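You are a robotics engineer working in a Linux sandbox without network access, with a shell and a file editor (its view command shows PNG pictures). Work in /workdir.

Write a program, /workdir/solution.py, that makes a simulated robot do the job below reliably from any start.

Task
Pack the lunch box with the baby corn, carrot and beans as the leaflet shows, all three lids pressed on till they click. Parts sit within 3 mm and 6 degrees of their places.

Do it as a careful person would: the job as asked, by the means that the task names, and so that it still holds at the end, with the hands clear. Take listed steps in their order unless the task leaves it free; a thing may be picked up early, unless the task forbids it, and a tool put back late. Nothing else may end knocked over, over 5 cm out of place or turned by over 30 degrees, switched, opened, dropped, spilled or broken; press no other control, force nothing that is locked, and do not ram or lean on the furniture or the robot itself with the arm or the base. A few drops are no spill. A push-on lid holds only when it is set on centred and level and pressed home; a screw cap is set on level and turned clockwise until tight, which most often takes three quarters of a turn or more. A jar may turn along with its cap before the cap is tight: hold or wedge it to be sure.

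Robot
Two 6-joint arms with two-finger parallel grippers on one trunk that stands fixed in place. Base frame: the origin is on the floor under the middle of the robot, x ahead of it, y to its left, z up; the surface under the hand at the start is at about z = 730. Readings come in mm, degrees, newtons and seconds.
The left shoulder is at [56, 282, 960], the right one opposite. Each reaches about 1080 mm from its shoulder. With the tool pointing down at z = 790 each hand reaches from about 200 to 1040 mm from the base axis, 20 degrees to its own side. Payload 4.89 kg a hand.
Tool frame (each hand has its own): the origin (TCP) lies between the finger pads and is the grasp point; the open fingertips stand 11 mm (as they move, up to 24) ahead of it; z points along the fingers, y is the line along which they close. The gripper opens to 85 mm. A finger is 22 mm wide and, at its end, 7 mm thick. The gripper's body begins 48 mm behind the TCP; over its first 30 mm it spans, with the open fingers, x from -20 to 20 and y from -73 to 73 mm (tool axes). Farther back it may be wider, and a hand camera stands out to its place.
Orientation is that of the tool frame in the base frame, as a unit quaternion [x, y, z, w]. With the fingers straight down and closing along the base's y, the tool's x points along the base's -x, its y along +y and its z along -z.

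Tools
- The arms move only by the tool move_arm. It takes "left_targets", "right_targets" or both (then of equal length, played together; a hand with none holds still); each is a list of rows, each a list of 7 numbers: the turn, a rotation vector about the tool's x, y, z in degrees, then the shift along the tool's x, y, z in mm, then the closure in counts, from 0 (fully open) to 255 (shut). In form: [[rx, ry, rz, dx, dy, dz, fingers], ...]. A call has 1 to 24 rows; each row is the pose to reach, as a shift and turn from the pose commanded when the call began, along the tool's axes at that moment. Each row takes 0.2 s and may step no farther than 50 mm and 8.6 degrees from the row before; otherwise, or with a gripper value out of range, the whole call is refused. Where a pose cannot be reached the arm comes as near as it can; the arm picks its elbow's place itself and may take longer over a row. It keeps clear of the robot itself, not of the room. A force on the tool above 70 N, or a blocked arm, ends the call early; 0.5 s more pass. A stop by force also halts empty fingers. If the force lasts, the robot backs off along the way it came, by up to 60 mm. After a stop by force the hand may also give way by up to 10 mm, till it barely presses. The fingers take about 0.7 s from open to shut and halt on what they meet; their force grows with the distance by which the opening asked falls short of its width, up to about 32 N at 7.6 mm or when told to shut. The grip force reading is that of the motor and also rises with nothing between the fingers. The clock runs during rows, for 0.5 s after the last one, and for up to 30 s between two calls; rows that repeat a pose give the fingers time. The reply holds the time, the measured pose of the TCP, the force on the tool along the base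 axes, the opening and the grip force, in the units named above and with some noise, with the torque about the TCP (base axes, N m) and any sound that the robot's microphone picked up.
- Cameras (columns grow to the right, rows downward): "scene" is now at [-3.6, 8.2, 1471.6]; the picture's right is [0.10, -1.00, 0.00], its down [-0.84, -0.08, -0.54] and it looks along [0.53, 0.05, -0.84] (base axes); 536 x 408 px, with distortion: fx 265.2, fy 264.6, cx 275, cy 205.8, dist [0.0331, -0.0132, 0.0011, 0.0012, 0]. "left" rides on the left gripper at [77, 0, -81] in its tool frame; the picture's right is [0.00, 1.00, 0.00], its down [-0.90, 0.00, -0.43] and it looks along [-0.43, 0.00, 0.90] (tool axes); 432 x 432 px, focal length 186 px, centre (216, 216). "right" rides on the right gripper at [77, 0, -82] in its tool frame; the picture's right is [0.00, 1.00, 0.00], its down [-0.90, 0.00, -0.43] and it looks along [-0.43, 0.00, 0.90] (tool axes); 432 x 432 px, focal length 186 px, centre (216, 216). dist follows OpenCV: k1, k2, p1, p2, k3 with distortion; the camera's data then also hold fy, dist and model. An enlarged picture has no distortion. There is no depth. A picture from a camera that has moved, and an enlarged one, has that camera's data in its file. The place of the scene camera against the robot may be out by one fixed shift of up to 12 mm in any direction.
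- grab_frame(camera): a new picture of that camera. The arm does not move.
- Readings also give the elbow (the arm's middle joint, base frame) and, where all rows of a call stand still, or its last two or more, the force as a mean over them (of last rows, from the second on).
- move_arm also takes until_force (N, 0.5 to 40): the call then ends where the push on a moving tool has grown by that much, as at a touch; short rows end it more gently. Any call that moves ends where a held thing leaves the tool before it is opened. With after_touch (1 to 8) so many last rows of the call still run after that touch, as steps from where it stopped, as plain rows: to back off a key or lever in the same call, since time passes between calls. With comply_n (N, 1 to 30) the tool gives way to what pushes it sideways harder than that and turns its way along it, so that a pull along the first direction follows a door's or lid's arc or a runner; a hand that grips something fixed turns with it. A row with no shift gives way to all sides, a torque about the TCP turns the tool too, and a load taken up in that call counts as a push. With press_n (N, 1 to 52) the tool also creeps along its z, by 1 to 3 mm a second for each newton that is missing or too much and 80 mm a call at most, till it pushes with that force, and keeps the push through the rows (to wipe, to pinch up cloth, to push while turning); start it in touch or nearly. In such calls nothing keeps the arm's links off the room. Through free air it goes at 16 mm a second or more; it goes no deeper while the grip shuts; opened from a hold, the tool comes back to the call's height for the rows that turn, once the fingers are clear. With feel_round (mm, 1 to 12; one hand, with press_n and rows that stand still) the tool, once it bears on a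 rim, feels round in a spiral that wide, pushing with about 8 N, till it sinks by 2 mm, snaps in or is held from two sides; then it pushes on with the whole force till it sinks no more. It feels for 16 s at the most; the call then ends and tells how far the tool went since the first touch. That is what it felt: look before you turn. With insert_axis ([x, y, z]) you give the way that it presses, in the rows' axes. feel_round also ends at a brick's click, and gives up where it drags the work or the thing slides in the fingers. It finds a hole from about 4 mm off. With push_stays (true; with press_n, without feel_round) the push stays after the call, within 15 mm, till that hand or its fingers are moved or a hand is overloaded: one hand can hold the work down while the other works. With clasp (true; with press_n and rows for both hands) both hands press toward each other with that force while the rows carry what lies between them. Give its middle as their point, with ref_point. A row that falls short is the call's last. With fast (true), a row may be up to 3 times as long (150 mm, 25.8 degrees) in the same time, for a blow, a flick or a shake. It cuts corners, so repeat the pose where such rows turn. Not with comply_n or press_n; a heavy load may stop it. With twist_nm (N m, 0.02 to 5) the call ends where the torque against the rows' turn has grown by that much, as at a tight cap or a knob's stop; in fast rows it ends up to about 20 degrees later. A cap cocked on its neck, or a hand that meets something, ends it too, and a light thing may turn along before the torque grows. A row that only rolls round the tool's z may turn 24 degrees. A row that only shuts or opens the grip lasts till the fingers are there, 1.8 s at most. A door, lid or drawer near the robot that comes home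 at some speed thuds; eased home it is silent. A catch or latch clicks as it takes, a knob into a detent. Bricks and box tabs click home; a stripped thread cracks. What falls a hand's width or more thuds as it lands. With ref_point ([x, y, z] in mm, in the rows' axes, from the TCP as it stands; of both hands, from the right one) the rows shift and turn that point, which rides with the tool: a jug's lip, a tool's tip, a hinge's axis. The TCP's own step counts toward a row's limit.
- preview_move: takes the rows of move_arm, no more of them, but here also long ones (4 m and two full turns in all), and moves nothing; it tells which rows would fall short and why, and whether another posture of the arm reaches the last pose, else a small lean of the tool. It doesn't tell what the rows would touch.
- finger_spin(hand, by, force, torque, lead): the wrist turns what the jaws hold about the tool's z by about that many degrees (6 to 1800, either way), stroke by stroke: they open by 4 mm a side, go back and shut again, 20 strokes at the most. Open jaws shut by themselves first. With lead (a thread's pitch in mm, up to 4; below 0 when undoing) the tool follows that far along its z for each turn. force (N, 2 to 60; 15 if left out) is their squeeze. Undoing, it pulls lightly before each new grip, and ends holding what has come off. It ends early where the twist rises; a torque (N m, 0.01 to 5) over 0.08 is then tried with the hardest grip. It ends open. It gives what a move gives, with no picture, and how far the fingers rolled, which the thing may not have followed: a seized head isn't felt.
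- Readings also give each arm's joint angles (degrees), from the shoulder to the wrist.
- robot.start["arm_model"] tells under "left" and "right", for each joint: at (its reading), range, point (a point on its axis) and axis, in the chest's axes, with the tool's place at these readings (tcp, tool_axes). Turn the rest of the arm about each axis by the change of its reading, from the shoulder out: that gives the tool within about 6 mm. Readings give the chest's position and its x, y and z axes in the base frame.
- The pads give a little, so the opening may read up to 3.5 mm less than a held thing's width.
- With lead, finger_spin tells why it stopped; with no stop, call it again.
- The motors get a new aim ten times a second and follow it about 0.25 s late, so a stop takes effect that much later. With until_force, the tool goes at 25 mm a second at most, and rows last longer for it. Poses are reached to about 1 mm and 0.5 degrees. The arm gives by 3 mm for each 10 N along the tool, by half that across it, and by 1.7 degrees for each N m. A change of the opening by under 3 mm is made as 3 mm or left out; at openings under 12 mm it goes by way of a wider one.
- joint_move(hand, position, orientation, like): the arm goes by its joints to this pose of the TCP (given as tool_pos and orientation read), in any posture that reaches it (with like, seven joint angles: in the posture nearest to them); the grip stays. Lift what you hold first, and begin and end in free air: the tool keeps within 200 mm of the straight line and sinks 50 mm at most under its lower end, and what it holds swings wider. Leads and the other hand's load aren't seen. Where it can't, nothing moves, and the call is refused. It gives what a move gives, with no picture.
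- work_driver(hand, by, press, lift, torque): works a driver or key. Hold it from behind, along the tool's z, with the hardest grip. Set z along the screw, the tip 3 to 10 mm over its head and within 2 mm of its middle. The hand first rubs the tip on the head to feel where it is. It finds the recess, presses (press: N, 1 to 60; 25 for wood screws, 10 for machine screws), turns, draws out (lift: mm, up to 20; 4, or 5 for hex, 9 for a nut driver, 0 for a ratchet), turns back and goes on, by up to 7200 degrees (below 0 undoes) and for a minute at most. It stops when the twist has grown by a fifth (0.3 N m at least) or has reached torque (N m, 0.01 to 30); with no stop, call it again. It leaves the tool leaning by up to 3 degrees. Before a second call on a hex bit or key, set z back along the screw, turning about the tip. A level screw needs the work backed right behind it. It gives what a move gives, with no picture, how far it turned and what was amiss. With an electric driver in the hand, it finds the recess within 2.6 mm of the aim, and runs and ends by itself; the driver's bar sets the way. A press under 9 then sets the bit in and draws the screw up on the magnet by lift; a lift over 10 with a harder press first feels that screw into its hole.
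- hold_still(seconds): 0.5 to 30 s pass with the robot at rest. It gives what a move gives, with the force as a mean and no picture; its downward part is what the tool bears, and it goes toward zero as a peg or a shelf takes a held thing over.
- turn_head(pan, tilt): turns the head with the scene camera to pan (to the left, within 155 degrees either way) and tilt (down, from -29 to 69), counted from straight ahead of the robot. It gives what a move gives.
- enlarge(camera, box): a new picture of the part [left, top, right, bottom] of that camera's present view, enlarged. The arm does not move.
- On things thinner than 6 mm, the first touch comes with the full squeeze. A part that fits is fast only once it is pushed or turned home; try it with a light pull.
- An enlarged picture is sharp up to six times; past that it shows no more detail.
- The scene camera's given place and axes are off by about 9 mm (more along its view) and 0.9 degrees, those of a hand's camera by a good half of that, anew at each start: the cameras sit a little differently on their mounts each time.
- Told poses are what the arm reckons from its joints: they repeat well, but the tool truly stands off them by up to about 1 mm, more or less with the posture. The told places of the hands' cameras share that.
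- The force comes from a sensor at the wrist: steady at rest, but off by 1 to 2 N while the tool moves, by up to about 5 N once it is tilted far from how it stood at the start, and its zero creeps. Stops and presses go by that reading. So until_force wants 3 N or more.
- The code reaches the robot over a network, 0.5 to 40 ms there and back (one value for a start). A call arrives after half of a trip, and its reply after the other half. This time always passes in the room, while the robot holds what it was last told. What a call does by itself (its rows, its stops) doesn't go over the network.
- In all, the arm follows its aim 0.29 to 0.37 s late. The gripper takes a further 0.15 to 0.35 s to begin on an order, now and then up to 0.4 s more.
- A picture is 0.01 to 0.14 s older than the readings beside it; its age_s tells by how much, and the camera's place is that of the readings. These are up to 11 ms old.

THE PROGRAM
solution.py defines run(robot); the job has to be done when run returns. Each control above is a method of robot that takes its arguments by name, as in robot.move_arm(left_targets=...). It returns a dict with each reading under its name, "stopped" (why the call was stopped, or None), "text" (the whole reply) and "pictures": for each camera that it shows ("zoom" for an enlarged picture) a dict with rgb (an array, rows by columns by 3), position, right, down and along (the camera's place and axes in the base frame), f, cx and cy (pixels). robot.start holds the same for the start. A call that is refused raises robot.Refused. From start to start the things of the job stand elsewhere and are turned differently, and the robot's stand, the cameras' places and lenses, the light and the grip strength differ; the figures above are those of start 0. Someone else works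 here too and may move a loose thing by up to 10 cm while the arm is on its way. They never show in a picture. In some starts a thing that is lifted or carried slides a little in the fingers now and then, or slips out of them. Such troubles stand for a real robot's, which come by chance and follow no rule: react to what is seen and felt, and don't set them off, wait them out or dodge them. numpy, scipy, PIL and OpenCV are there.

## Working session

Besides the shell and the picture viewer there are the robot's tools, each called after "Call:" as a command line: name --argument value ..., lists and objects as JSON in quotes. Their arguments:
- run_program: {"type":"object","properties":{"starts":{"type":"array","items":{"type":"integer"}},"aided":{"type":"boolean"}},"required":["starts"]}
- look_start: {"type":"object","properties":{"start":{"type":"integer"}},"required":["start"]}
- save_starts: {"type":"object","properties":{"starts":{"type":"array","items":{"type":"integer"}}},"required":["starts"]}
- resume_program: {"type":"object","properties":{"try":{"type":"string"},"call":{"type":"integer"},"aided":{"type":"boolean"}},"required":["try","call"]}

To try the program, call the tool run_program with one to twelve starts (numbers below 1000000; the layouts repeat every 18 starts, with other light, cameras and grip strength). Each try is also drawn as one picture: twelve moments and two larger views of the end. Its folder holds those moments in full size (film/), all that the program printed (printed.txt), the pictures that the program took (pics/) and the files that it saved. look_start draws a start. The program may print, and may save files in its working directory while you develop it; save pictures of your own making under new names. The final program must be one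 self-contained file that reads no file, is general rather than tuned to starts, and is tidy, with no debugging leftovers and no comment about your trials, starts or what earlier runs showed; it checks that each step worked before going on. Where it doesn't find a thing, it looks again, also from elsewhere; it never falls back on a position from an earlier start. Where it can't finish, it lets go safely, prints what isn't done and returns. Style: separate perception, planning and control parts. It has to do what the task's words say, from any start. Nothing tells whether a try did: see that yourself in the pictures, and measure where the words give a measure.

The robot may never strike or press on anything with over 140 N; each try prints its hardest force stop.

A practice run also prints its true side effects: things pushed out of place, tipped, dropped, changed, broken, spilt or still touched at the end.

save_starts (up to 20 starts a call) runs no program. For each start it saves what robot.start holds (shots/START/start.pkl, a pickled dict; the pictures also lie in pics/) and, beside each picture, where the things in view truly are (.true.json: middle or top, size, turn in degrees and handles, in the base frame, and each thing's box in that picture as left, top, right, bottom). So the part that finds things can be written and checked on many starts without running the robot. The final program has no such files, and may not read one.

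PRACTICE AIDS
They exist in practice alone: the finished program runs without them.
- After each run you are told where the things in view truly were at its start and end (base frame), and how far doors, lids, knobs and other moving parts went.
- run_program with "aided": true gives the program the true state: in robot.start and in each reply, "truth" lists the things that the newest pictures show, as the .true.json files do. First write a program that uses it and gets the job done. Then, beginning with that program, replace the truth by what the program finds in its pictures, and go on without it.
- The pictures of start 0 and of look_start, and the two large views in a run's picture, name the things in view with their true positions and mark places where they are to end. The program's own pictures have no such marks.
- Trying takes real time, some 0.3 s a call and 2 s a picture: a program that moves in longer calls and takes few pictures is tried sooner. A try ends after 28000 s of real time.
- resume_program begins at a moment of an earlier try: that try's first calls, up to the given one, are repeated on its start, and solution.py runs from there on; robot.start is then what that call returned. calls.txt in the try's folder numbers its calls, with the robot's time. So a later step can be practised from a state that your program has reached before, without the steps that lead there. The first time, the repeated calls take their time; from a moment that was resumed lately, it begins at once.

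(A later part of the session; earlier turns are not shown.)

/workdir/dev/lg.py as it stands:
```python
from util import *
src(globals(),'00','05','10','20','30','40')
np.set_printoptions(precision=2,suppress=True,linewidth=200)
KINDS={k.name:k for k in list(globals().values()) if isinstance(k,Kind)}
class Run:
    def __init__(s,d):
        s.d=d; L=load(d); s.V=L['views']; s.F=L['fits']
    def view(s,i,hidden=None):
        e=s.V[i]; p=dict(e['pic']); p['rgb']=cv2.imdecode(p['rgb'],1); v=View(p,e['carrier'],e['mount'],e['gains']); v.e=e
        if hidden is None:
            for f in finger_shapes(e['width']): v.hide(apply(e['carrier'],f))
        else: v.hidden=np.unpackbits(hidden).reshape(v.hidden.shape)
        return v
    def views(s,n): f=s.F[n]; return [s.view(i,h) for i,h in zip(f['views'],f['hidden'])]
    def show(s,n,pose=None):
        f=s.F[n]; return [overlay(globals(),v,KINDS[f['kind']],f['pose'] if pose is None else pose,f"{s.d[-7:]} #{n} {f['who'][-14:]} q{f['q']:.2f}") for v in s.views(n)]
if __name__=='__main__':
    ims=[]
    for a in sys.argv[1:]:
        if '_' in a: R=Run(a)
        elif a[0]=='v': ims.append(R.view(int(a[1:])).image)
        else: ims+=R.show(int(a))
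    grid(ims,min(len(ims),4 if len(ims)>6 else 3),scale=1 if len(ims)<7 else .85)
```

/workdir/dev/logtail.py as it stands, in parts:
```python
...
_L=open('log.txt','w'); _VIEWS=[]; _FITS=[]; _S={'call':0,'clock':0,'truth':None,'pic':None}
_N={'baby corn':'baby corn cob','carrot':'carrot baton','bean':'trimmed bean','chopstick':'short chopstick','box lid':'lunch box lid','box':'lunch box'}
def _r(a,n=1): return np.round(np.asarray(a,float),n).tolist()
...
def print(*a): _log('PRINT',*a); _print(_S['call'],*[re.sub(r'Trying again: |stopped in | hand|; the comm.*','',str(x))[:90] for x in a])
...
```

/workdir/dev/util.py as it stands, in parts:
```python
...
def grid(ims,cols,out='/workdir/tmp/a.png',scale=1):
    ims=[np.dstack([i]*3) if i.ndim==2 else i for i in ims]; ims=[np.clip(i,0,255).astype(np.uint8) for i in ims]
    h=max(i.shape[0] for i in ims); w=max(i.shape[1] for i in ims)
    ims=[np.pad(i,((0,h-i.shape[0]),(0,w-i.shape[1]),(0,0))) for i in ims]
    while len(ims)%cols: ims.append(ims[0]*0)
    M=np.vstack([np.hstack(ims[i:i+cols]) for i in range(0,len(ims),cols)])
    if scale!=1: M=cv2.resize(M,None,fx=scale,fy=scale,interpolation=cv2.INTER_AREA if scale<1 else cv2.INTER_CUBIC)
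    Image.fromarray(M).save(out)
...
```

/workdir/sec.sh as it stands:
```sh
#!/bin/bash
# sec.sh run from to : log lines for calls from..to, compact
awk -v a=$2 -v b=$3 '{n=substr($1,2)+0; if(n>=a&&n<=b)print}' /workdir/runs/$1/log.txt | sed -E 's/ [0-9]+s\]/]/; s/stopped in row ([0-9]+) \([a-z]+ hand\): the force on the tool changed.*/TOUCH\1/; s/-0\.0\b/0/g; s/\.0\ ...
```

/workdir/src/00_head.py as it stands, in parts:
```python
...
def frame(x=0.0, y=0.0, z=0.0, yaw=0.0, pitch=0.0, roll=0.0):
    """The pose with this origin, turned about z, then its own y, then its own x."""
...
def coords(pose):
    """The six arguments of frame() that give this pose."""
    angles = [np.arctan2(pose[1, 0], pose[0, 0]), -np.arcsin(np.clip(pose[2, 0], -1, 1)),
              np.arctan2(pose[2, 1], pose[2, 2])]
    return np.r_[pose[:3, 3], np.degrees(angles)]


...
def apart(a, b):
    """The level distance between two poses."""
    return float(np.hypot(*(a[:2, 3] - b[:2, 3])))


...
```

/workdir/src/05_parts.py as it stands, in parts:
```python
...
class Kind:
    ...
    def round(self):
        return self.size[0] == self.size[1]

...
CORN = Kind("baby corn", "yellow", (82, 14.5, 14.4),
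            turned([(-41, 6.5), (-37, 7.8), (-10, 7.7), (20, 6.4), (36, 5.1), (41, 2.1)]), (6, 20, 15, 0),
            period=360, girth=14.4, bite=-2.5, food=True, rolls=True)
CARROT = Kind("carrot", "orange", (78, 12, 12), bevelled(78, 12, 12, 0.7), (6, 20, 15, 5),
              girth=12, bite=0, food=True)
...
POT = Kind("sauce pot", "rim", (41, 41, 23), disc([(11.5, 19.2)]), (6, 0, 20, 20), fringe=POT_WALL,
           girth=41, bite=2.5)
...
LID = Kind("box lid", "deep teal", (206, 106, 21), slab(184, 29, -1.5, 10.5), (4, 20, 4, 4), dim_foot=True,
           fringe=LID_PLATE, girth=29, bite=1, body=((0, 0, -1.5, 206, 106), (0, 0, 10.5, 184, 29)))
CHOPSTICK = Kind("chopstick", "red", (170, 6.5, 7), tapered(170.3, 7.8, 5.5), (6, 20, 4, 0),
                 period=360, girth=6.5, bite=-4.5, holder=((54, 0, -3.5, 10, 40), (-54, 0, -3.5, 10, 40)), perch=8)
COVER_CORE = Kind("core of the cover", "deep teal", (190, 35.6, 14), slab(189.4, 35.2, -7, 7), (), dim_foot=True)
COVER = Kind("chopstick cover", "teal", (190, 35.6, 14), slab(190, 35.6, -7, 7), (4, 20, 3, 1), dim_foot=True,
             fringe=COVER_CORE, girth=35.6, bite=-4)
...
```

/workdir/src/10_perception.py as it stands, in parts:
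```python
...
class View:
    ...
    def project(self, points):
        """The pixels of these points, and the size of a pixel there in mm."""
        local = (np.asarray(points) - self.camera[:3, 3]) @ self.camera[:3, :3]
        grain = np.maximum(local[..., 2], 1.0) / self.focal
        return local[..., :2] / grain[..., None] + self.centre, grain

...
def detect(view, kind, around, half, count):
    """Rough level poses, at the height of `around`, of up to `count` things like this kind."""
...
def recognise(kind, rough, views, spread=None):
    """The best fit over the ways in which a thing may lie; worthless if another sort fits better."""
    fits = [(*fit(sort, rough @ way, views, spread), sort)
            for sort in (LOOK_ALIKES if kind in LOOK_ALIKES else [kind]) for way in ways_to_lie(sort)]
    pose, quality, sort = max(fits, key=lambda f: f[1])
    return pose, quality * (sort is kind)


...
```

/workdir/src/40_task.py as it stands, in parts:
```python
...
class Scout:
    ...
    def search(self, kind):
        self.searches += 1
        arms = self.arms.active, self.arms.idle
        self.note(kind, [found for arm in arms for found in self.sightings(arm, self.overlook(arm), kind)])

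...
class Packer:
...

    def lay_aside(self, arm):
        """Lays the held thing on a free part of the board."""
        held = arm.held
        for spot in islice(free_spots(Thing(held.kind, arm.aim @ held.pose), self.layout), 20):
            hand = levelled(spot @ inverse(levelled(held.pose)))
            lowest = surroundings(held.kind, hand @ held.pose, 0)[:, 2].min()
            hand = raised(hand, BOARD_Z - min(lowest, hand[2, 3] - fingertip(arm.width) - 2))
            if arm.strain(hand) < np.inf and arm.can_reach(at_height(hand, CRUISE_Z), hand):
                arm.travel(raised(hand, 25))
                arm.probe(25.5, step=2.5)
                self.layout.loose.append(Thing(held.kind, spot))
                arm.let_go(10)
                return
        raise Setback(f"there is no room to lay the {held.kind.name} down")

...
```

```bash
cd /workdir && cat > dev/why.py <<'E'
"""why.py run [regex]: the telling log lines before each setback"""
import re,sys
def tidy(l):
    l=re.sub(r' \d+s\]',']',l); l=re.sub(r'stopped in row (\d+) \(\w+ hand\): the force on the tool changed.*',r'TOUCH\1',l); l=re.sub(r' T \[[^]]*\]','',l)
    l=re.sub(r'-0\.0\b','0',l); l=re.sub(r'\.0\b','',l); l=re.sub(r'(fetch|put|check|tidy)/|Trying again: |; the comm.*','',l); return re.sub(' +',' ',l.replace(', ',','))[:160]
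if __name__=='__main__':
  pat=[a for a in sys.argv[1:] if '_start' not in a]; n=int(pat[1]) if len(pat)>1 else 1
  for d in [a for a in sys.argv[1:] if '_start' in a]:
    print('##',d); buf=[]; seen={}
    for l in open(f'/workdir/runs/{d}/log.txt'):
        l=l.rstrip()
        if '=====' in l: buf=[]
        elif 'PRINT' in l:
            k=l.split('PRINT')[1]; seen[k]=seen.get(k,0)+1
            if (not pat or re.search(pat[0],l)) and seen[k]<=n and 'Trying' in l: print('\n'.join(map(tidy,buf[-7:]+[l])))
        elif re.search(r'GRASP|fit #|sight |/grip|/probe',l) and 'lay_aside' not in l: buf.append(l)
E
python dev/why.py 026_start0 026_start1 026_start3 026_start5
```

```text
## 026_start0
[72] recognise #117 inspect/sight divider [596.3,55.4,757.5,90.2,0,0.6] d [3.2,2.1,0,0.6,0,0.6] q 1 ERR [-0.7,0.4,0.5] 0 0
[74] fit #118 inspect divider [596.4,55.3,757.2,90.1,0.1,0.9] d [-0.1,-0.1,-0.3,-0.1,0.1,0.3] q 1 ERR [-0.6,0.3,0.2] 0 0
[75] GRASP divider [596.4,55.3,757.5,90.1,0,0] hold [-18,0,-23.7,-180,0,0] 15.6 -4.3
[77] l probe 7 [596.7,37,780.9,-89.8,0.2,0.2] F [-0.1,0.2,0.6] w 15.6 0.1
[78] l grip 1 [596.6,37,780.9,-89.8,0.2,0.2] F [-0.4,0.3,0.6] w 3.6 27.9
[82] PRINT the divider has to be taken afresh
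[141] recognise #141 inspect/sight baby corn [597.3,44.5,748.5,-90.5,-15.7,0] d [-8.3,0.1,-0.7,179.5,-15.7,0] q 0.63 ERR [55.3,-150.5,-0.5] 171 1
[143] fit #142 inspect baby corn [597,44.4,752.1,-90,-8.8,-0.1] d [1.1,-0.2,3.5,0.5,6.9,0] q 0.45 ERR [55,-150.6,3.1] 171 1
[145] recognise #144 inspect/sight baby corn [598.1,43.6,757.1,-92.1,5,0] d [-12.9,-2.3,8.6,177.9,5,0] q 0.67 ERR [56.1,-151.4,8.1] 171 1
[147] fit #145 inspect baby corn [596.7,43.7,752,-90.4,-3.2,0.1] d [0.4,-1.4,-5,1.7,-8.2,0] q 0.52 ERR [54.7,-151.3,3] 171 1
[149] recognise #147 inspect/sight baby corn [595,66.8,762.5,90.3,-3.1,0] d [14.2,1.6,5.4,0.3,-3.1,0] q 0.66 ERR [53,-128.2,13.5] 171 1
[151] fit #148 inspect baby corn [595.6,66.4,756.5,91.5,-8.8,-0.1] d [-0.7,-0.6,-5.9,1.2,-5.7,0] q 0.45 ERR [53.6,-128.6,7.5] 171 1
[153] recognise #150 inspect/sight baby corn [589.9,80.7,769.7,88.3,5.8,0] d [19.9,3.6,7.3,-1.7,5.8,0] q 0.66 ERR [47.9,-114.3,20.7] 171 1
[153] PRINT the baby corn is not where it was
[339] fit #278 check_hold baby corn [473.7,51,822.2,0.1,-2.1,0.2] d [0.4,0.2,-0.2,-0.1,-1.8,0] q 0.46 ERR [-0.3,1,0.2] 0 1
[340] fit #279 check_base/measure box [472.6,-20,764,0,0,0] d [-0.1,0.1,0,-0.1,0,0] q 1
[348] l lower/probe 13 [472.4,50.6,786.5,-0.1,0.3,0.1] F [0,-0.2,0.5] w 14.4 13.4
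[349] l let_go/grip 1 [472.4,50.6,786.5,-0.1,0.3,0.1] F [0,-0.1,0.5] w 18.4 0.1
[352] fit #280 check_row/check_base/measure box [472.7,-20.3,764,0.1,0,0] d [0,-0.3,0,0.1,0,0] q 1
[355] fit #284 check_row/check_base/measure box [472.8,-20.2,764,0.1,0,0] d [0.1,0.1,0,0,0,0] q 1
[358] fit #288 check_row/check_base/measure box [472.8,-20,764,0.1,0,0] d [0,0.1,0,0,0,0] q 1
[359] PRINT a baby corn does not lie in its row
[364] recognise #292 inspect/sight baby corn [472.1,64.9,761.2,3.3,11.2,0] d [-3.6,3.2,8,-171.7,11.2,0] q 0.91 ERR [-0.9,-3.1,8.2] 0 1
[366] fit #293 inspect baby corn [472.2,67.9,753.4,-0.1,3,-0.7] d [1.7,3,-7.6,-3.4,-8.1,0] q 0.72 ERR [-0.8,-0.1,0.4] 0 1
[366] PRINT the fingers cannot get at the baby corn
## 026_start1
[295] recognise #188 inspect/sight bean [365.1,197.1,734.5,76.4,1.1,0] d [-1.7,4.7,-12.5,1.4,1.1,0] q 0.94 ERR [-0.9,0.1,-0.5] -104 90
[297] fit #189 inspect bean [365.3,197,734.5,76.1,0.2,0] d [-0.1,-0.2,0,-0.3,-0.8,0] q 0.82 ERR [-0.7,0,-0.5] -104 90
[298] GRASP bean [365.3,197,735,76.1,0,0] hold [-24,0,-21.9,-180,0,0] 17.2 -3
[300] l probe 7 [359.1,173.7,757.6,-104.1,0,0.2] F [-0.7,-0.1,1] w 17.2 0
[301] l grip 1 [359.1,173.8,757.6,-104.1,-0.1,-0.4] F [-0.5,0.1,0.7] w 9.2 12
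[305] PRINT the bean has to be taken afresh
[537] recognise #271 inspect/sight sauce pot lid [503.3,-319.6,747.5,90,-1.8,0.6] d [1.4,1.3,-0.5,0,-1.8,0.6] q 1 ERR [0.3,0.4,-0.5] -90 0
[539] fit #272 inspect sauce pot lid [503.2,-319.4,747.7,90,-1.1,1.8] d [0.2,0.1,0.2,0,0.7,1.2] q 1 ERR [0.2,0.6,-0.3] -90 0
[540] GRASP sauce pot lid [503.2,-319.4,748,90,0,0] hold [0,0,-21,0,0,0] 53 -6.5
[542] r probe 7 [503.2,-319.4,773.9,-29.7,0.2,-0.3] F [1.4,0.1,0.8] w 53.2 0 TOUCH7
[542] PRINT the fingers met something on the way to the sauce pot lid
## 026_start3
[63] recognise #97 inspect/sight divider [746.9,104.6,757.5,90.1,0,-0.1] d [3.5,4.5,0,0.6,0,-0.1] q 0.75 ERR [-0.1,-0.4,0.5] 0 0
[65] fit #98 inspect divider [747.1,104.5,757.3,90.1,0.1,-0.3] d [-0.1,-0.1,-0.2,-0.1,0.1,-0.1] q 0.75 ERR [0.1,-0.5,0.3] 0 0
[66] GRASP divider [747.1,104.5,757.5,90.1,0,0] hold [-18,0,-23.7,-180,0,0] 15.6 -4.3
[68] l probe 7 [747.2,86.3,781.8,-90.2,0.1,0.1] F [0.1,-0.5,0.3] w 16.1 0.1
[69] l grip 1 [747.3,86.4,781.8,-89.7,0.1,0.1] F [-0.1,-0.3,0.4] w 3.7 29.5
[73] PRINT the divider has to be taken afresh
[211] recognise #139 inspect/sight baby corn [746.8,95.9,754.4,-91,-16.8,0] d [-7.5,-0.4,5.2,179,-16.8,0] q 0.67 ERR [123.8,-22.1,1.4] -1 1
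[213] fit #140 inspect baby corn [747.1,93.3,753.8,-90,-5.4,-0.3] d [2.3,0.3,-1.3,1,11.4,0] q 0.48 ERR [124.1,-24.7,0.8] -1 1
[215] recognise #142 inspect/sight baby corn [749.6,93.6,764.2,-90.8,1,0] d [-11.3,-2.7,9.8,179.2,1,0] q 0.65 ERR [126.6,-24.4,11.2] -1 1
[217] fit #143 inspect baby corn [746.9,93.6,753.1,-89.9,-4.5,0] d [0.2,-2.7,-11.1,0.8,-5.5,0] q 0.5 ERR [123.9,-24.4,0.1] -1 1
[219] recognise #145 inspect/sight baby corn [745.3,91.9,763.5,-91.2,-9.5,0] d [-12.2,-0.2,-0.7,178.8,-9.5,0] q 0.6 ERR [122.3,-26.1,10.5] -1 1
[221] fit #146 inspect baby corn [745.9,93.8,757.6,-91.6,-10.4,0.1] d [-2.9,0.6,-5.5,-0.4,-0.9,0] q 0.42 ERR [122.9,-24.2,4.6] -1 1
[223] recognise #148 inspect/sight baby corn [739.9,97.3,775,-91.9,-8,0] d [-9.6,3.8,11.5,178.1,-8,0] q 0.59 ERR [116.9,-20.7,22] -1 1
[223] PRINT the baby corn is not where it was
[481] PRINT no sauce pot is to be seen
[587] fit #307 check_hold box lid [501.8,25.7,820.4,89.6,-0.2,0] d [0.4,-0.2,-0.3,-0.3,-0.3,0] q 0.87 ERR [-0.2,0.7,-0.6] 90 0
[588] fit #308 check_base/measure box [623.3,27.2,764,-0.1,0,0] d [-0.3,0.4,0,0,0,0] q 1
[593] r seat/probe 10 [623.2,27,817.5,90.3,-0.1,-0.1] F [0.7,0.2,0.2] w 28.8 33.9 TOUCH10
[594] r let_go/grip 1 [623.2,27,817.5,90.3,-0.1,-0.1] F [0.7,0.2,-0.7] w 33.2 0.1
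[597] fit #309 check_part/check_base/measure shut box [622.9,27.2,764,0.1,0,0] d [-0.4,0,0,0.2,0,0] q 1
[598] fit #310 check_part/measure box lid [623,27.1,791.5,90,0,0] d [-0.1,-0.1,0,0,0,0] q 1 ERR [0,0.1,-1.5] 90 0
[600] r press_home/probe 10 [623.1,27.5,813.1,90.2,0,0] F [1,0.6,0.6] w 45 0 TOUCH10
[605] PRINT stopped in row 5 (right hand): the held thing left the tool
## 026_start5
[112] recognise #133 inspect/sight baby corn [796.6,-16,740.1,-50.2,-13.1,0] d [-5.3,-3.5,-9.1,174.8,-13.1,0] q 0.62 ERR [-12.4,-259,-8.9] 85 1
[114] fit #134 inspect baby corn [795.2,-17.4,741.9,-46.1,-9,-0.9] d [0.6,-2,1.6,4.1,4.1,0] q 0.61 ERR [-13.8,-260.4,-7.1] 85 1
[115] GRASP baby corn [795.2,-17.4,741.9,-46.1,-9,-0.9] hold [-23.7,0,-25.3,0,-9,0] 26.4 1.5
[117] r probe 7 [811.6,-34.9,767.1,-45.9,0.2,0.2] F [0.2,0,0.6] w 27.1 0
[118] r grip 1 [811.6,-34.9,767,-45.9,0.2,0.2] F [0.2,-0.2,0.6] w 10.3 1.2
[119] r grip 1 [811.6,-35,767,-45.9,0.2,0.2] F [0.3,-0.2,0.7] w 26.4 0.1
[119] PRINT the fingers missed the baby corn
[124] recognise #136 inspect/sight baby corn [796.1,-15.1,741.4,134.7,3.2,0] d [-2.2,-1.2,-0.4,-0.3,3.2,0] q 0.63 ERR [-12.9,-258.1,-7.6] 85 1
[126] fit #137 inspect baby corn [795,-15.9,745.7,136,-1.6,0.1] d [0,1.3,4.3,1.3,-4.9,0] q 0.6 ERR [-14,-258.9,-3.3] 85 1
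[127] GRASP baby corn [795,-15.9,745.7,136,-1.6,0.1] hold [0,0,-11.2,-90,0,0] 85.2 6.2
[129] r probe 7 [795.3,-16.2,756.8,-134.1,0.1,0] F [0.4,0.2,0.6] w 85.2 0
[130] r grip 1 [795.3,-16.2,757.2,-134.1,0.1,0] F [0.1,0.4,1.6] w 78.5 2.8
[134] PRINT the baby corn has to be taken afresh
```

```bash
cd /workdir/dev && cat > sv.py <<'E'
"""survey quality: true vs false sightings from NOTE lines"""
from lg import *
import re,glob
N={'baby corn':'baby corn cob','carrot':'carrot baton','bean':'trimmed bean','chopstick':'short chopstick','box lid':'lunch box lid'}
for d in sorted(glob.glob(f'../runs/{sys.argv[1]}*')):
    d=d.split('/')[-1]; R=Run(d); T={}
    for v in R.V:
        if v['who'].startswith('survey'):
            for t in v['truth'] or []: T[(t['name'],round(t['centre'][0]/8),round(t['centre'][1]/8))]=t
    T=list(T.values()); out=[]
    for l in [l for l in open(f'../runs/{d}/log.txt') if 'NOTE' in l][:9]:
        k=re.search(r'NOTE ([a-z ]+) \[',l).group(1); S=eval(l.split(' of ')[1]); mine=[t for t in T if t['name']==N.get(k,k)]
        if k=='chopstick cover': continue
        near=lambda p,t:np.hypot(p[0]-t['centre'][0],p[1]-t['centre'][1])<18
        for t in mine:
            q=max([q for p,q in S if near(p,t)],default=0)
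            if q<.8 and not(k=='divider' and q>.7): out.append(f"LOW {k}@{t['centre']} {q}".replace('.0',''))
        for p,q in S:
            if q>.6 and not any(near(p,t) for t in mine): out.append(f"false {k}@{p} {q} {[t['name'][-6:] for t in T if near(p,t)]}".replace('.0','').replace('[]',''))
    print(d,'; '.join(out).replace(', ',','))
E
python sv.py 026; cd ..; grep -h -E "GRASP bean" runs/026_start1/log.txt | head -4 | cut -c1-140;  grep -h -E "GRASP bean" runs/026_start6/log.txt | head -4| cut -c1-140; ./sec.sh 026_start1 543 550 | grep -E "fit|GRASP"; ./sec.sh 026_start3 600 607
```

```text
026_start0 LOW baby corn@[404,251,749] 0; LOW baby corn@[672,286,749] 0.69; false baby corn@[594,62] 0.63 ['ivider']; LOW sauce pot@[319,-265,748] 0.58
026_start1 LOW bean@[366,197,735] 0.64
026_start11 LOW sauce pot@[790,36,748] 0
026_start12 LOW baby corn@[730,356,749] 0.76; LOW carrot@[559,224,748] 0; false carrot@[752,113] 0.79 ['ivider']
026_start17 LOW baby corn@[883,164,737] 0; LOW sauce pot@[469,-121,748] 0.76
026_start3 LOW baby corn@[735,405,749] 0; false baby corn@[748,108] 0.69 ['ivider']; false baby corn@[513,309] 0.62 ['d bean']; LOW sauce pot@[490,4,753] 0; LOW box lid@[792,-319,752] 0
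026_start4 LOW carrot@[636,135,744] 0.62; LOW bean@[630,381,735] 0.76
026_start5 LOW baby corn@[523,282,749] 0; false baby corn@[792,-19] 0.7 ['d bean']; false baby corn@[747,237] 0.64 ['d bean']; false baby corn@[753,-98] 0.63 ['ivider']; false sauce pot@[602,-273] 0.66 ['ot lid']
026_start6 false bean@[660,-98] 0.75 ['rn cob']
026_start7 false baby corn@[509,357] 0.62 ['d bean']
[298 402s] GRASP bean [365.3, 197.0, 735.0, 76.1, -0.0, 0.0] hold [-24.0, 0.0, -21.9, -180.0, -0.0, 0.0] 17.2 -3.0
[314 427s] GRASP bean [452.8, 150.5, 747.0, 31.0, -0.0, 0.0] hold [-0.0, 0.0, -21.9, 0.0, -0.0, 0.0] 22.2 -6.5
[331 449s] GRASP bean [648.8, -69.6, 747.0, 0.1, -0.0, 0.0] hold [0.0, 0.0, -21.9, 0.0, -0.0, 0.0] 22.2 -6.5
[348 470s] GRASP bean [649.3, -69.4, 747.0, 0.8, -0.0, 0.0] hold [-0.0, 0.0, -21.9, 0.0, -0.0, 0.0] 22.2 -6.5
[343 496s] GRASP bean [319.8, 28.0, 735.0, 85.7, -0.0, 0.0] hold [-6.0, 0.0, -10.3, -90.0, -0.0, 0.0] 85.2 0.2
[354 514s] GRASP bean [320.3, 36.5, 735.0, 84.6, -0.0, 0.0] hold [-6.0, 0.0, -10.3, -90.0, -0.0, 0.0] 85.2 0.2
[370 546s] GRASP bean [402.9, 69.6, 747.0, 39.3, -0.0, 0.0] hold [0.0, 0.0, -21.9, 0.0, -0.0, 0.0] 22.2 -6.5
[387 569s] GRASP bean [599.3, -79.6, 747.0, 0.1, -0.0, 0.0] hold [0.0, 0.0, -21.9, 0.0, -0.0, 0.0] 22.2 -6.5
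[549] fit #275 inspect sauce pot lid [494.8,-348.6,747.1,20,0.3,1.3] d [0,-0.3,-0.4,0,0.3,-0.3] q 1 ERR [0.8,0.4,-0.9] -88 0
[550] GRASP sauce pot lid [494.8,-348.6,748,20,0,0] hold [0,0,-21,0,0,0] 53 -6.5
[600] r press_home/probe 10 [623.1,27.5,813.1,90.2,0,0] F [1,0.6,0.6] T [-0.09,0.14,-0.02] w 45 0 TOUCH10
[601] r press_home/press 1 [623.2,27.6,813,90.2,0,0] F [0.3,0.1,3.8] T [-0.08,0.12,0] w 45 0 
[602] r press_home/press 1 [623.6,27.8,812.8,90.2,-0.1,0.1] F [0.1,-0.2,9.6] T [-0.11,0.22,0] w 45.3 1.1 
[603] r press_home/press 1 [623.5,27.7,812.6,90.2,-0.1,-0.1] F [0.2,0.7,13.6] T [-0.12,0.26,-0.02] w 45.3 2.4 
[604] r press_home/press 1 [623.4,27.6,810.6,90.2,-0.1,0.1] F [-0.8,-2,15.2] T [-0.14,0.34,0.02] w 49.3 3.7 heard: snap
[605] r press_home/press 5 [622.6,27.4,817.5,90.2,-0.1,0.1] F [0.8,-0.1,-0.4] T [0.02,0.12,-0.01] w 43.7 0.2 stopped in row 5 (right hand): the held thing left the tool; 
[605] PRINT Trying again: stopped in row 5 (right hand): the held thing left the tool; the commanded pose is now the measured one
[606] r recover 3 [622.6,27.5,817.8,90.2,-0.1,0.1] F [0.8,0,-0.5] T [0,0.1,-0.02] w 43.7 0.1 
[607] r recover 3 [622.5,27.2,845.5,90.2,-0.1,0.1] F [0.4,0.3,-0.3] T [-0.04,0.05,-0.02] w 43.7 0 
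[607] ===== box lid [0,0,27.5,90]
```

```bash
cd /workdir/dev && cat > miss.py <<'E'
from lg import *
ims=[]
for d,k,c in [('0',CORN,(404,251,749)),('0',CORN,(672,286,749)),('3',CORN,(735,405,749)),('5',CORN,(523,282,749)),('17',CORN,(883,164,737)),('12',CARROT,(559,224,748)),('3',POT,(490,4,753)),('3',LID,(792,-319,752))]:
    R=Run('026_start'+d); n=0
    for i,e in enumerate(R.V):
        if e['who']=='survey/overlook':
            v=R.view(i); (u,w),g=v.project(np.array(c,float))
            if 15<u<417 and 15<w<417:
                box=[f for f in R.F if f['kind']=='box'][-1]['pose']
                D=detect(v,k,frame(box[0,3]+40,v.camera[1,3],k.resting_z),330,12); j=[j for j,p in enumerate(D) if apart(p,frame(*c))<25]
                print(d,k.name,i,int(u),int(w),len(D),[(x,round(recognise(k,D[x],[v],(20,20,0,*k.spread[1:]))[1],2)) for x in j],v.image[int(w),int(u)])
                if not n: ims.append(cv2.resize(cv2.getRectSubPix(v.image,(160,160),(u,w)),(432,432),interpolation=cv2.INTER_CUBIC))
                n+=1
grid(ims,4,scale=.75)
E
python miss.py
```

```text
0 baby corn 31 106 167 6 [(0, np.float64(0.0))] [253.   255.   210.14]
0 baby corn 32 370 168 9 [(2, np.float64(0.0))] [255. 255. 255.]
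0 baby corn 31 127 405 6 [(2, np.float64(0.64))] [252.  255.  195.7]
0 baby corn 32 390 405 9 [(0, np.float64(0.85))] [255.   255.   236.41]
3 baby corn 25 190 341 10 [(0, np.float64(0.0))] [255.   255.   183.76]
5 baby corn 30 138 129 8 [(3, np.float64(0.0))] [255. 255. 255.]
5 baby corn 31 403 128 11 [(2, np.float64(0.97))] [253. 255. 255.]
12 carrot 28 33 171 3 [(2, np.float64(0.0))] [235.   183.64 119.89]
12 carrot 29 292 169 1 [] [235.   205.53 152.05]
3 sauce pot 7 341 83 5 [] [173.   173.41 166.99]
3 sauce pot 26 34 81 3 [] [212.   209.03 195.17]
3 box lid 8 269 385 2 [(1, np.float64(0.81))] [150.   179.65 188.43]
```

View /workdir/tmp/a.png

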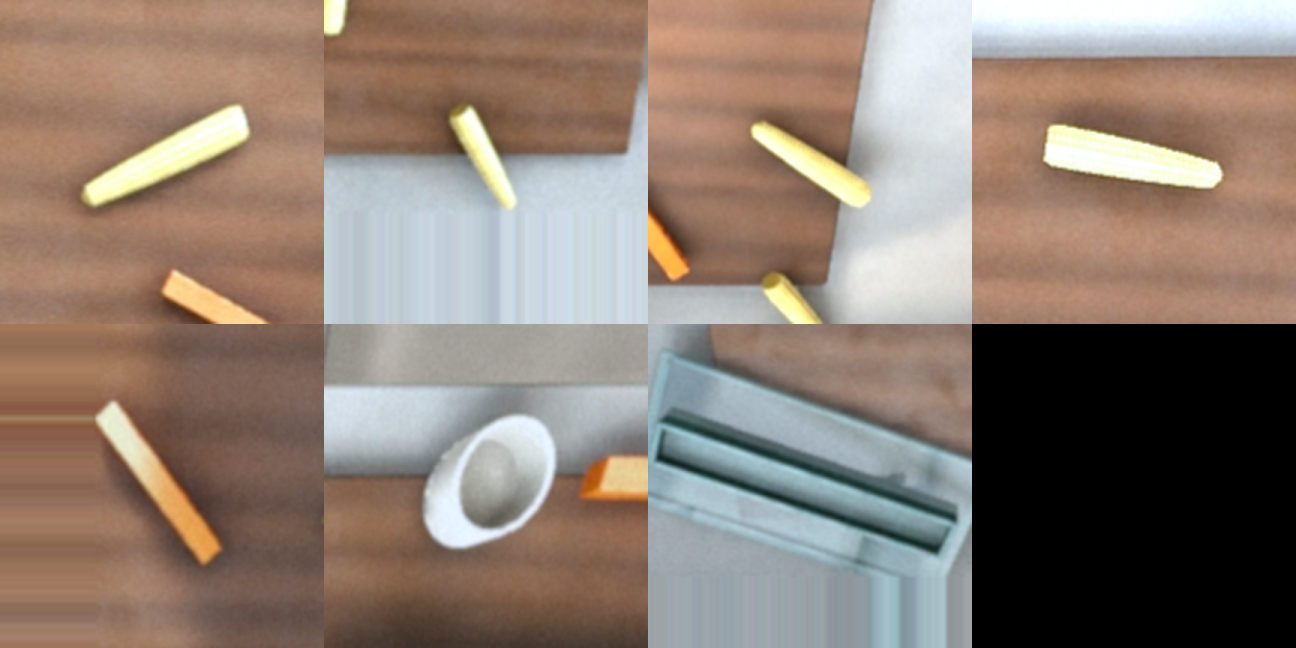

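```bash
cd /workdir && for s in 1 6; do grep -h -E "check_hold (bean|chopstick |box lid)" runs/026_start$s/log.txt | sed -E 's/ [0-9]+s\] fit//; s/put.check_hold //; s/-0\.0\b/0/g; s/\.0\b//g; s/, /,/g; s/ \[[^]]*\] d/ d/' | awk -v s=$s '(s==1&&NR<=3)||(s==6&&(NR<=3||/lid|chop/))' | head -15; done; cd dev; python - <<'E'
from lg import *
ims=[]
R=Run('026_start1'); n=[n for n,f in enumerate(R.F) if 'check_hold' in f['who'] and f['kind']=='bean'][0]; ims+=R.show(n)
R=Run('026_start6'); 
for k in('bean','chopstick','box lid'):
    n=[n for n,f in enumerate(R.F) if 'check_hold' in f['who'] and f['kind']==k][0]; ims+=R.show(n)
R=Run('026_start0'); ims+=R.show(276); ims+=R.show(281)
print([(n,coords(R.F[n]['pose'])[:4],round(R.F[n]['q'],2)) for n in (281,282,283,285,286,287)])
grid(ims,3)
E
```

```text
[319 #194 bean d [-0.2,0,0,0,0,0] q 0.53 ERR [0,-0.2,-0.1] -180 90
[319 #195 bean d [0,-0.1,0.5,0,0,0] q 0.68 ERR [0.3,-0.3,0.4] -180 90
[319 #196 bean d [3.5,-0.1,-6.4,-0.1,-8,0] q 0.97 ERR [3.8,-0.3,-6.6] -180 90
[375 #201 bean d [-0.1,0.1,0,-0.3,0,0] q 0.67 ERR [-0.1,0.2,0] 0 41
[375 #202 bean d [0,0.1,-0.3,-0.3,0,0] q 0.67 ERR [0,0.2,-0.3] 0 41
[375 #203 bean d [3.5,-0.1,-9,-0.1,-9.9,0] q 0.95 ERR [3.6,0.1,-9] 0 41
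[1016 #429 box lid d [1.5,-0.4,0,0.3,0,0] q 0.61 ERR [0.9,1.2,5.3] 90 0
[1016 #430 box lid d [0,-0.1,-6.9,-0.2,0,0] q 0.92 ERR [0.7,-0.2,-1.6] 90 0
[1016 #431 box lid d [0.6,-0.2,-4.4,-0.1,-0.8,0] q 0.94 ERR [0.8,0.4,0.9] 90 0
[1045 #438 box lid d [0,-0.3,0,0.1,0,0] q 0.92 ERR [-0.1,-0.1,-0.5] 90 0
[1045 #439 box lid d [0,-0.2,-0.5,0.1,0,0] q 0.92 ERR [0,-0.1,-1] 90 0
[1045 #440 box lid d [-0.2,-0.2,-0.5,0,-0.3,0] q 0.92 ERR [0,0.1,-1] 90 0
[1084 #449 chopstick d [0,-0.1,0,0.1,0,0] q 0 ERR [1.7,-87.6,20.5] -89 16
[1084 #450 chopstick d [0,-0.1,-0.3,0.1,0,0] q 0 ERR [1.7,-87.6,20.2] -89 16
[1084 #451 chopstick d [0,-0.2,-0.7,0.2,-4.1,0] q 0.03 ERR [1.5,-87.6,19.8] -89 16
[1118 #458 chopstick d [0,0,0,0.1,0,0] q 1 ERR [-0.2,-0.1,-0.3] -89 0
[1118 #459 chopstick d [0,0,-0.1,0.1,0,0] q 1 ERR [-0.2,-0.1,-0.4] -89 0
[1118 #460 chopstick d [-0.1,0,-0.5,0.1,-0.6,0] q 1 ERR [-0.2,0,-0.8] -89 0
[(281, array([472.8 ,  33.81, 760.21,   1.91]), np.float64(0.88)), (282, array([472.68,  67.  , 760.8 ,  -0.47]), np.float64(0.88)), (283, array([472.86,  50.39, 762.67,   0.34]), np.float64(0.87)), (285, array([474.84,  67.58, 765.88,   0.34]), np.float64(0.92)), (286, array([471.79,  50.36, 755.28,   0.41]), np.float64(0.77)), (287, array([473.11,  33.9 , 759.03,   1.86]), np.float64(0.88))]
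```

View /workdir/tmp/a.png

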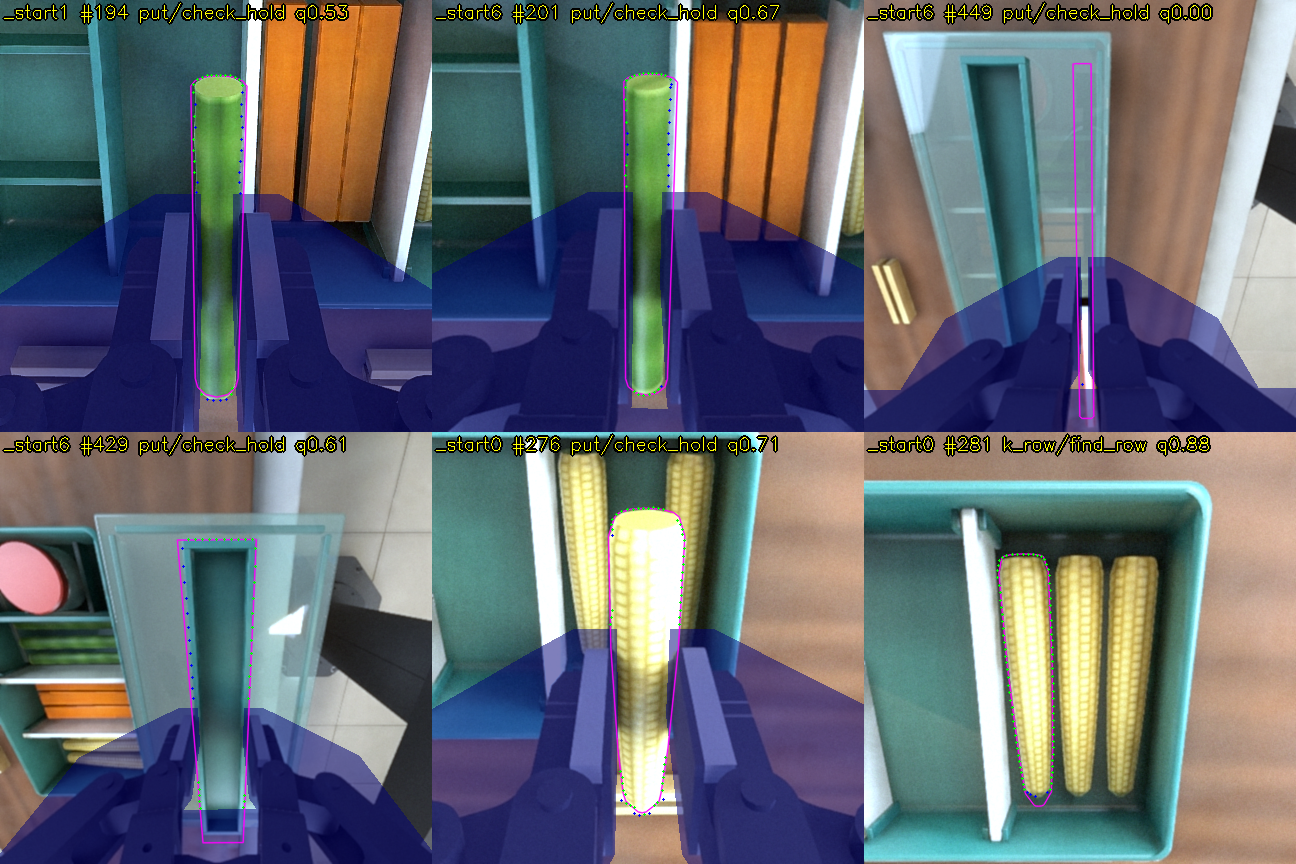

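```bash
cd /workdir; wc -l src/*; cat src/00_head* src/05_parts*
```

```text
   78 src/00_head.py
  139 src/05_parts.py
  345 src/10_perception.py
  254 src/20_planning.py
  228 src/30_control.py
  457 src/40_task.py
 1501 total
"""Packs the lunch box as its leaflet shows and presses the three lids on till they click.

Units are mm, degrees and newtons. A pose is a 4x4 matrix in the base frame. The pose of a
hand is that of its tool turned upright: z points away from the fingers, which close along y,
and the camera rides on the -x side.
"""
import re
from collections import Counter
from dataclasses import dataclass
from itertools import groupby, islice, product

import cv2
import numpy as np
from scipy import ndimage
from scipy.optimize import least_squares
from scipy.spatial.transform import Rotation


class Setback(Exception):
    """A step did not work; it may work when it is tried afresh."""


# ---------------------------------------------------------------------------------- geometry

def frame(x=0.0, y=0.0, z=0.0, yaw=0.0, pitch=0.0, roll=0.0):
    """The pose with this origin, turned about z, then its own y, then its own x."""
    angles = np.radians([yaw, pitch, roll])
    (ca, cb, cc), (sa, sb, sc) = np.cos(angles), np.sin(angles)
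    return np.array([[ca * cb, ca * sb * sc - sa * cc, ca * sb * cc + sa * sc, x],
                     [sa * cb, sa * sb * sc + ca * cc, sa * sb * cc - ca * sc, y],
                     [-sb, cb * sc, cb * cc, z],
                     [0.0, 0.0, 0.0, 1.0]])


def coords(pose):
    """The six arguments of frame() that give this pose."""
    angles = [np.arctan2(pose[1, 0], pose[0, 0]), -np.arcsin(np.clip(pose[2, 0], -1, 1)),
              np.arctan2(pose[2, 1], pose[2, 2])]
    return np.r_[pose[:3, 3], np.degrees(angles)]


def inverse(pose):
    return np.linalg.inv(pose)


def apply(pose, points):
    return np.asarray(points) @ pose[:3, :3].T + pose[:3, 3]


def raised(pose, by):
    return frame(z=by) @ pose


def at_height(pose, z):
    return raised(pose, z - pose[2, 3])


def levelled(pose):
    return frame(*coords(pose)[:4])


def tilt(pose):
    return float(np.degrees(np.arccos(np.clip(pose[2, 2], -1, 1))))


def apart(a, b):
    """The level distance between two poses."""
    return float(np.hypot(*(a[:2, 3] - b[:2, 3])))


def wrapped(angle, period=360.0):
    return (angle + period / 2) % period - period / 2


HALF_TURN = frame(yaw=180)
UPRIGHT = frame(pitch=180)      # from a tool's frame to its hand's, and back


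# ------------------------------------------------------------------- the parts and their places

TABLE_Z, BOARD_Z = 730.0, 742.0
FULL_OPENING = 85.2
LET_GO = 4.0                    # the fingers open by this much to let a part go
CAMERA_SPOT = (-77.0, 0.0, 81.0)
PARTITION_Y = -54.5


def slab(length, width, bottom, top, corner=0.0):
    """The corner points of an upright block, its upright edges rounded with this radius."""
    ring = [(sx * (length / 2 - corner) + corner * np.cos(angle),
             sy * (width / 2 - corner) + corner * np.sin(angle))
            for quarter, (sx, sy) in enumerate([(1, 1), (-1, 1), (-1, -1), (1, -1)])
            for angle in np.radians(90 * quarter + np.linspace(0, 90, 4 if corner else 1))]
    return np.array([(x, y, z) for z in (bottom, top) for x, y in ring])


def bevelled(length, width, height, bevel):
    return np.vstack([slab(length, width, bevel - height / 2, height / 2 - bevel),
                      slab(length - 2 * bevel, width - 2 * bevel, -height / 2, height / 2)])


def turned(profile, sides=12):
    """Points on a body that is round about x; the profile holds pairs of x and radius."""
    angles = np.arange(sides) * 2 * np.pi / sides
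    return np.array([(x, r * np.cos(a), r * np.sin(a)) for x, r in profile for a in angles])


def tapered(length, thick, thin):
    """Points on a stick along x whose section is a square with blunt corners."""
    section = np.vstack([slab(0, 1, -0.35, 0.35), slab(0, 0.7, -0.5, 0.5)])
    return np.vstack([section * thick - (length / 2, 0, 0), section * thin + (length / 2, 0, 0)])


def disc(profile):
    """Points on a body that is round about z."""
    return turned(profile, 36)[:, [1, 2, 0]]


@dataclass(frozen=True, eq=False)
class Kind:
    """A sort of thing. Its origin is its middle, and the fingers take it across its y.

    A block is given by the x and y of its middle, the z of its top, its length and its width.
    """
    name: str
    tint: str
    size: tuple
    shape: np.ndarray       # points whose outline is what a camera sees in that tint
    spread: tuple           # how far its z, yaw, pitch and roll may lie from a first guess
    period: float = 180.0   # it looks the same after this turn about z
    dim_foot: bool = False  # only its top edges show sharply
    fringe: "Kind" = None   # a second outline of it, in another tint
    girth: float = 0.0      # the opening of fingers that hold it
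    bite: float = 0.0       # the z down to which the fingertips take it
    food: bool = False
    rolls: bool = False     # its section is an octagon
    body: tuple = ()        # its blocks, unless it is a single one
    holder: tuple = ()      # the blocks of the rack or rest in which it is laid out
    perch: float = 0.0      # how far above the board that holds it

    @property
    def round(self):
        return self.size[0] == self.size[1]

    def width_at(self, z):
        return min(self.girth, np.sqrt(2) * self.girth - 2 * z) if self.rolls else self.girth

    @property
    def blocks(self):
        if self.rolls:
            return [(0, 0, z, self.size[0], self.width_at(z)) for z in np.linspace(0.2, 0.5, 4) * self.girth]
        return self.body or [(0, 0, self.size[2] / 2, *self.size[:2])]

    @property
    def resting_z(self):
        return BOARD_Z + self.perch + self.size[2] / 2


BOARD = Kind("board", "wood", (337, 797, 12), slab(337, 797, 6, 6), (0, 20, 0, 0))
BOX = Kind("box", "teal", (106, 206, 44), slab(106.3, 206.3, -19, 21.6, 6), (15, 20, 0, 0), dim_foot=True,
           body=((0, 0, -18, 106, 206), (0, PARTITION_Y, 12, 100, 3), (0, -78, -6, 50, 44),
                 (51.5, 0, 22, 3, 206), (-51.5, 0, 22, 3, 206), (0, 101.5, 22, 106, 3), (0, -101.5, 22, 106, 3)))
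SHUT_BOX = Kind("shut box", "pale teal", BOX.size, np.vstack([BOX.shape, slab(106, 206, 23, 26)]), BOX.spread,
                dim_foot=True)
DIVIDER = Kind("divider", "white", (99, 3.6, 31), slab(99, 4, -15.5, 15.5), (0.5, 20, 0.5, 1),
               dim_foot=True, girth=3.6, bite=-0.5, holder=((0, 0, -3.5, 60, 15),))
CORN = Kind("baby corn", "yellow", (82, 14.5, 14.4),
            turned([(-41, 6.5), (-37, 7.8), (-10, 7.7), (20, 6.4), (36, 5.1), (41, 2.1)]), (6, 20, 15, 0),
            period=360, girth=14.4, bite=-2.5, food=True, rolls=True)
CARROT = Kind("carrot", "orange", (78, 12, 12), bevelled(78, 12, 12, 0.7), (6, 20, 15, 5),
              girth=12, bite=0, food=True)
BEAN = Kind("bean", "green", (80, 10.5, 10), turned([(-40, 5.4), (40, 5.4)]), (6, 20, 15, 0),
            girth=10.2, bite=-2.2, food=True, rolls=True)
POT_WALL = Kind("wall of the sauce pot", "white", (41, 41, 23), disc([(-11.5, 20.6), (11.5, 20.6)]), ())
POT = Kind("sauce pot", "rim", (41, 41, 23), disc([(11.5, 19.2)]), (6, 0, 20, 20), fringe=POT_WALL,
           girth=41, bite=2.5)
POT_LID = Kind("sauce pot lid", "red", (41, 41, 12), disc([(-6, 17.2), (-1, 20.6), (6, 20.6)]),
               (6, 0, 15, 15), girth=41, bite=-1)
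LID_PLATE = Kind("plate of the box lid", "pale teal", (206, 106, 4), slab(206, 106, -5.5, -1.5), ())
LID = Kind("box lid", "deep teal", (206, 106, 21), slab(184, 29, -1.5, 10.5), (4, 20, 4, 4), dim_foot=True,
           fringe=LID_PLATE, girth=29, bite=1, body=((0, 0, -1.5, 206, 106), (0, 0, 10.5, 184, 29)))
CHOPSTICK = Kind("chopstick", "red", (170, 6.5, 7), tapered(170.3, 7.8, 5.5), (6, 20, 4, 0),
                 period=360, girth=6.5, bite=-4.5, holder=((54, 0, -3.5, 10, 40), (-54, 0, -3.5, 10, 40)), perch=8)
COVER_CORE = Kind("core of the cover", "deep teal", (190, 35.6, 14), slab(189.4, 35.2, -7, 7), (), dim_foot=True)
COVER = Kind("chopstick cover", "teal", (190, 35.6, 14), slab(190, 35.6, -7, 7), (4, 20, 3, 1), dim_foot=True,
             fringe=COVER_CORE, girth=35.6, bite=-4)
LOOK_ALIKES = (CORN, CARROT)


@dataclass(frozen=True, eq=False)
class Place:
    """Where the leaflet puts a part: in the frame of the box, or of the part at its base."""
    kind: Kind
    pose: np.ndarray
    vantage: tuple          # the shift of the hand from there at which it sees both part and place
    entry: float = 0.0      # the depth to which it is guided in; a part without one is laid in a row
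    clicks: bool = False
    base: "Place" = None


def row(kind, middle, pitch):
    """Three pieces side by side on the box's floor; the middle one goes in last."""
    return [Place(kind, frame(0, middle + side * pitch, kind.size[2] / 2 - 18), (0, 0, 65))
            for side in (1, -1, 0)]


POT_PLACE = Place(POT, frame(0, -78, -6.5, yaw=-90), (-45, 0, 85), entry=40)
LID_PLACE = Place(LID, frame(z=27.5, yaw=90), (0, 120, 30), entry=6, clicks=True)
LEAFLET = [
    *(Place(DIVIDER, frame(0, y, -2.5), (35, 0, 75), entry=40) for y in (40, -10)),
    *row(CORN, 70.9, 17.2), *row(CARROT, 14.8, 14.0), *row(BEAN, -32.6, 12.4),
    POT_PLACE,
    Place(POT_LID, frame(z=12.5), (55, 0, 45), entry=22, clicks=True, base=POT_PLACE),
    LID_PLACE,
    *(Place(CHOPSTICK, frame(0, y, 3.5, yaw=180), (0, 35, 50), base=LID_PLACE) for y in (4.7, -4.7)),
    Place(COVER, frame(z=6.5), (0, 95, 30), entry=12, clicks=True, base=LID_PLACE),
]
```

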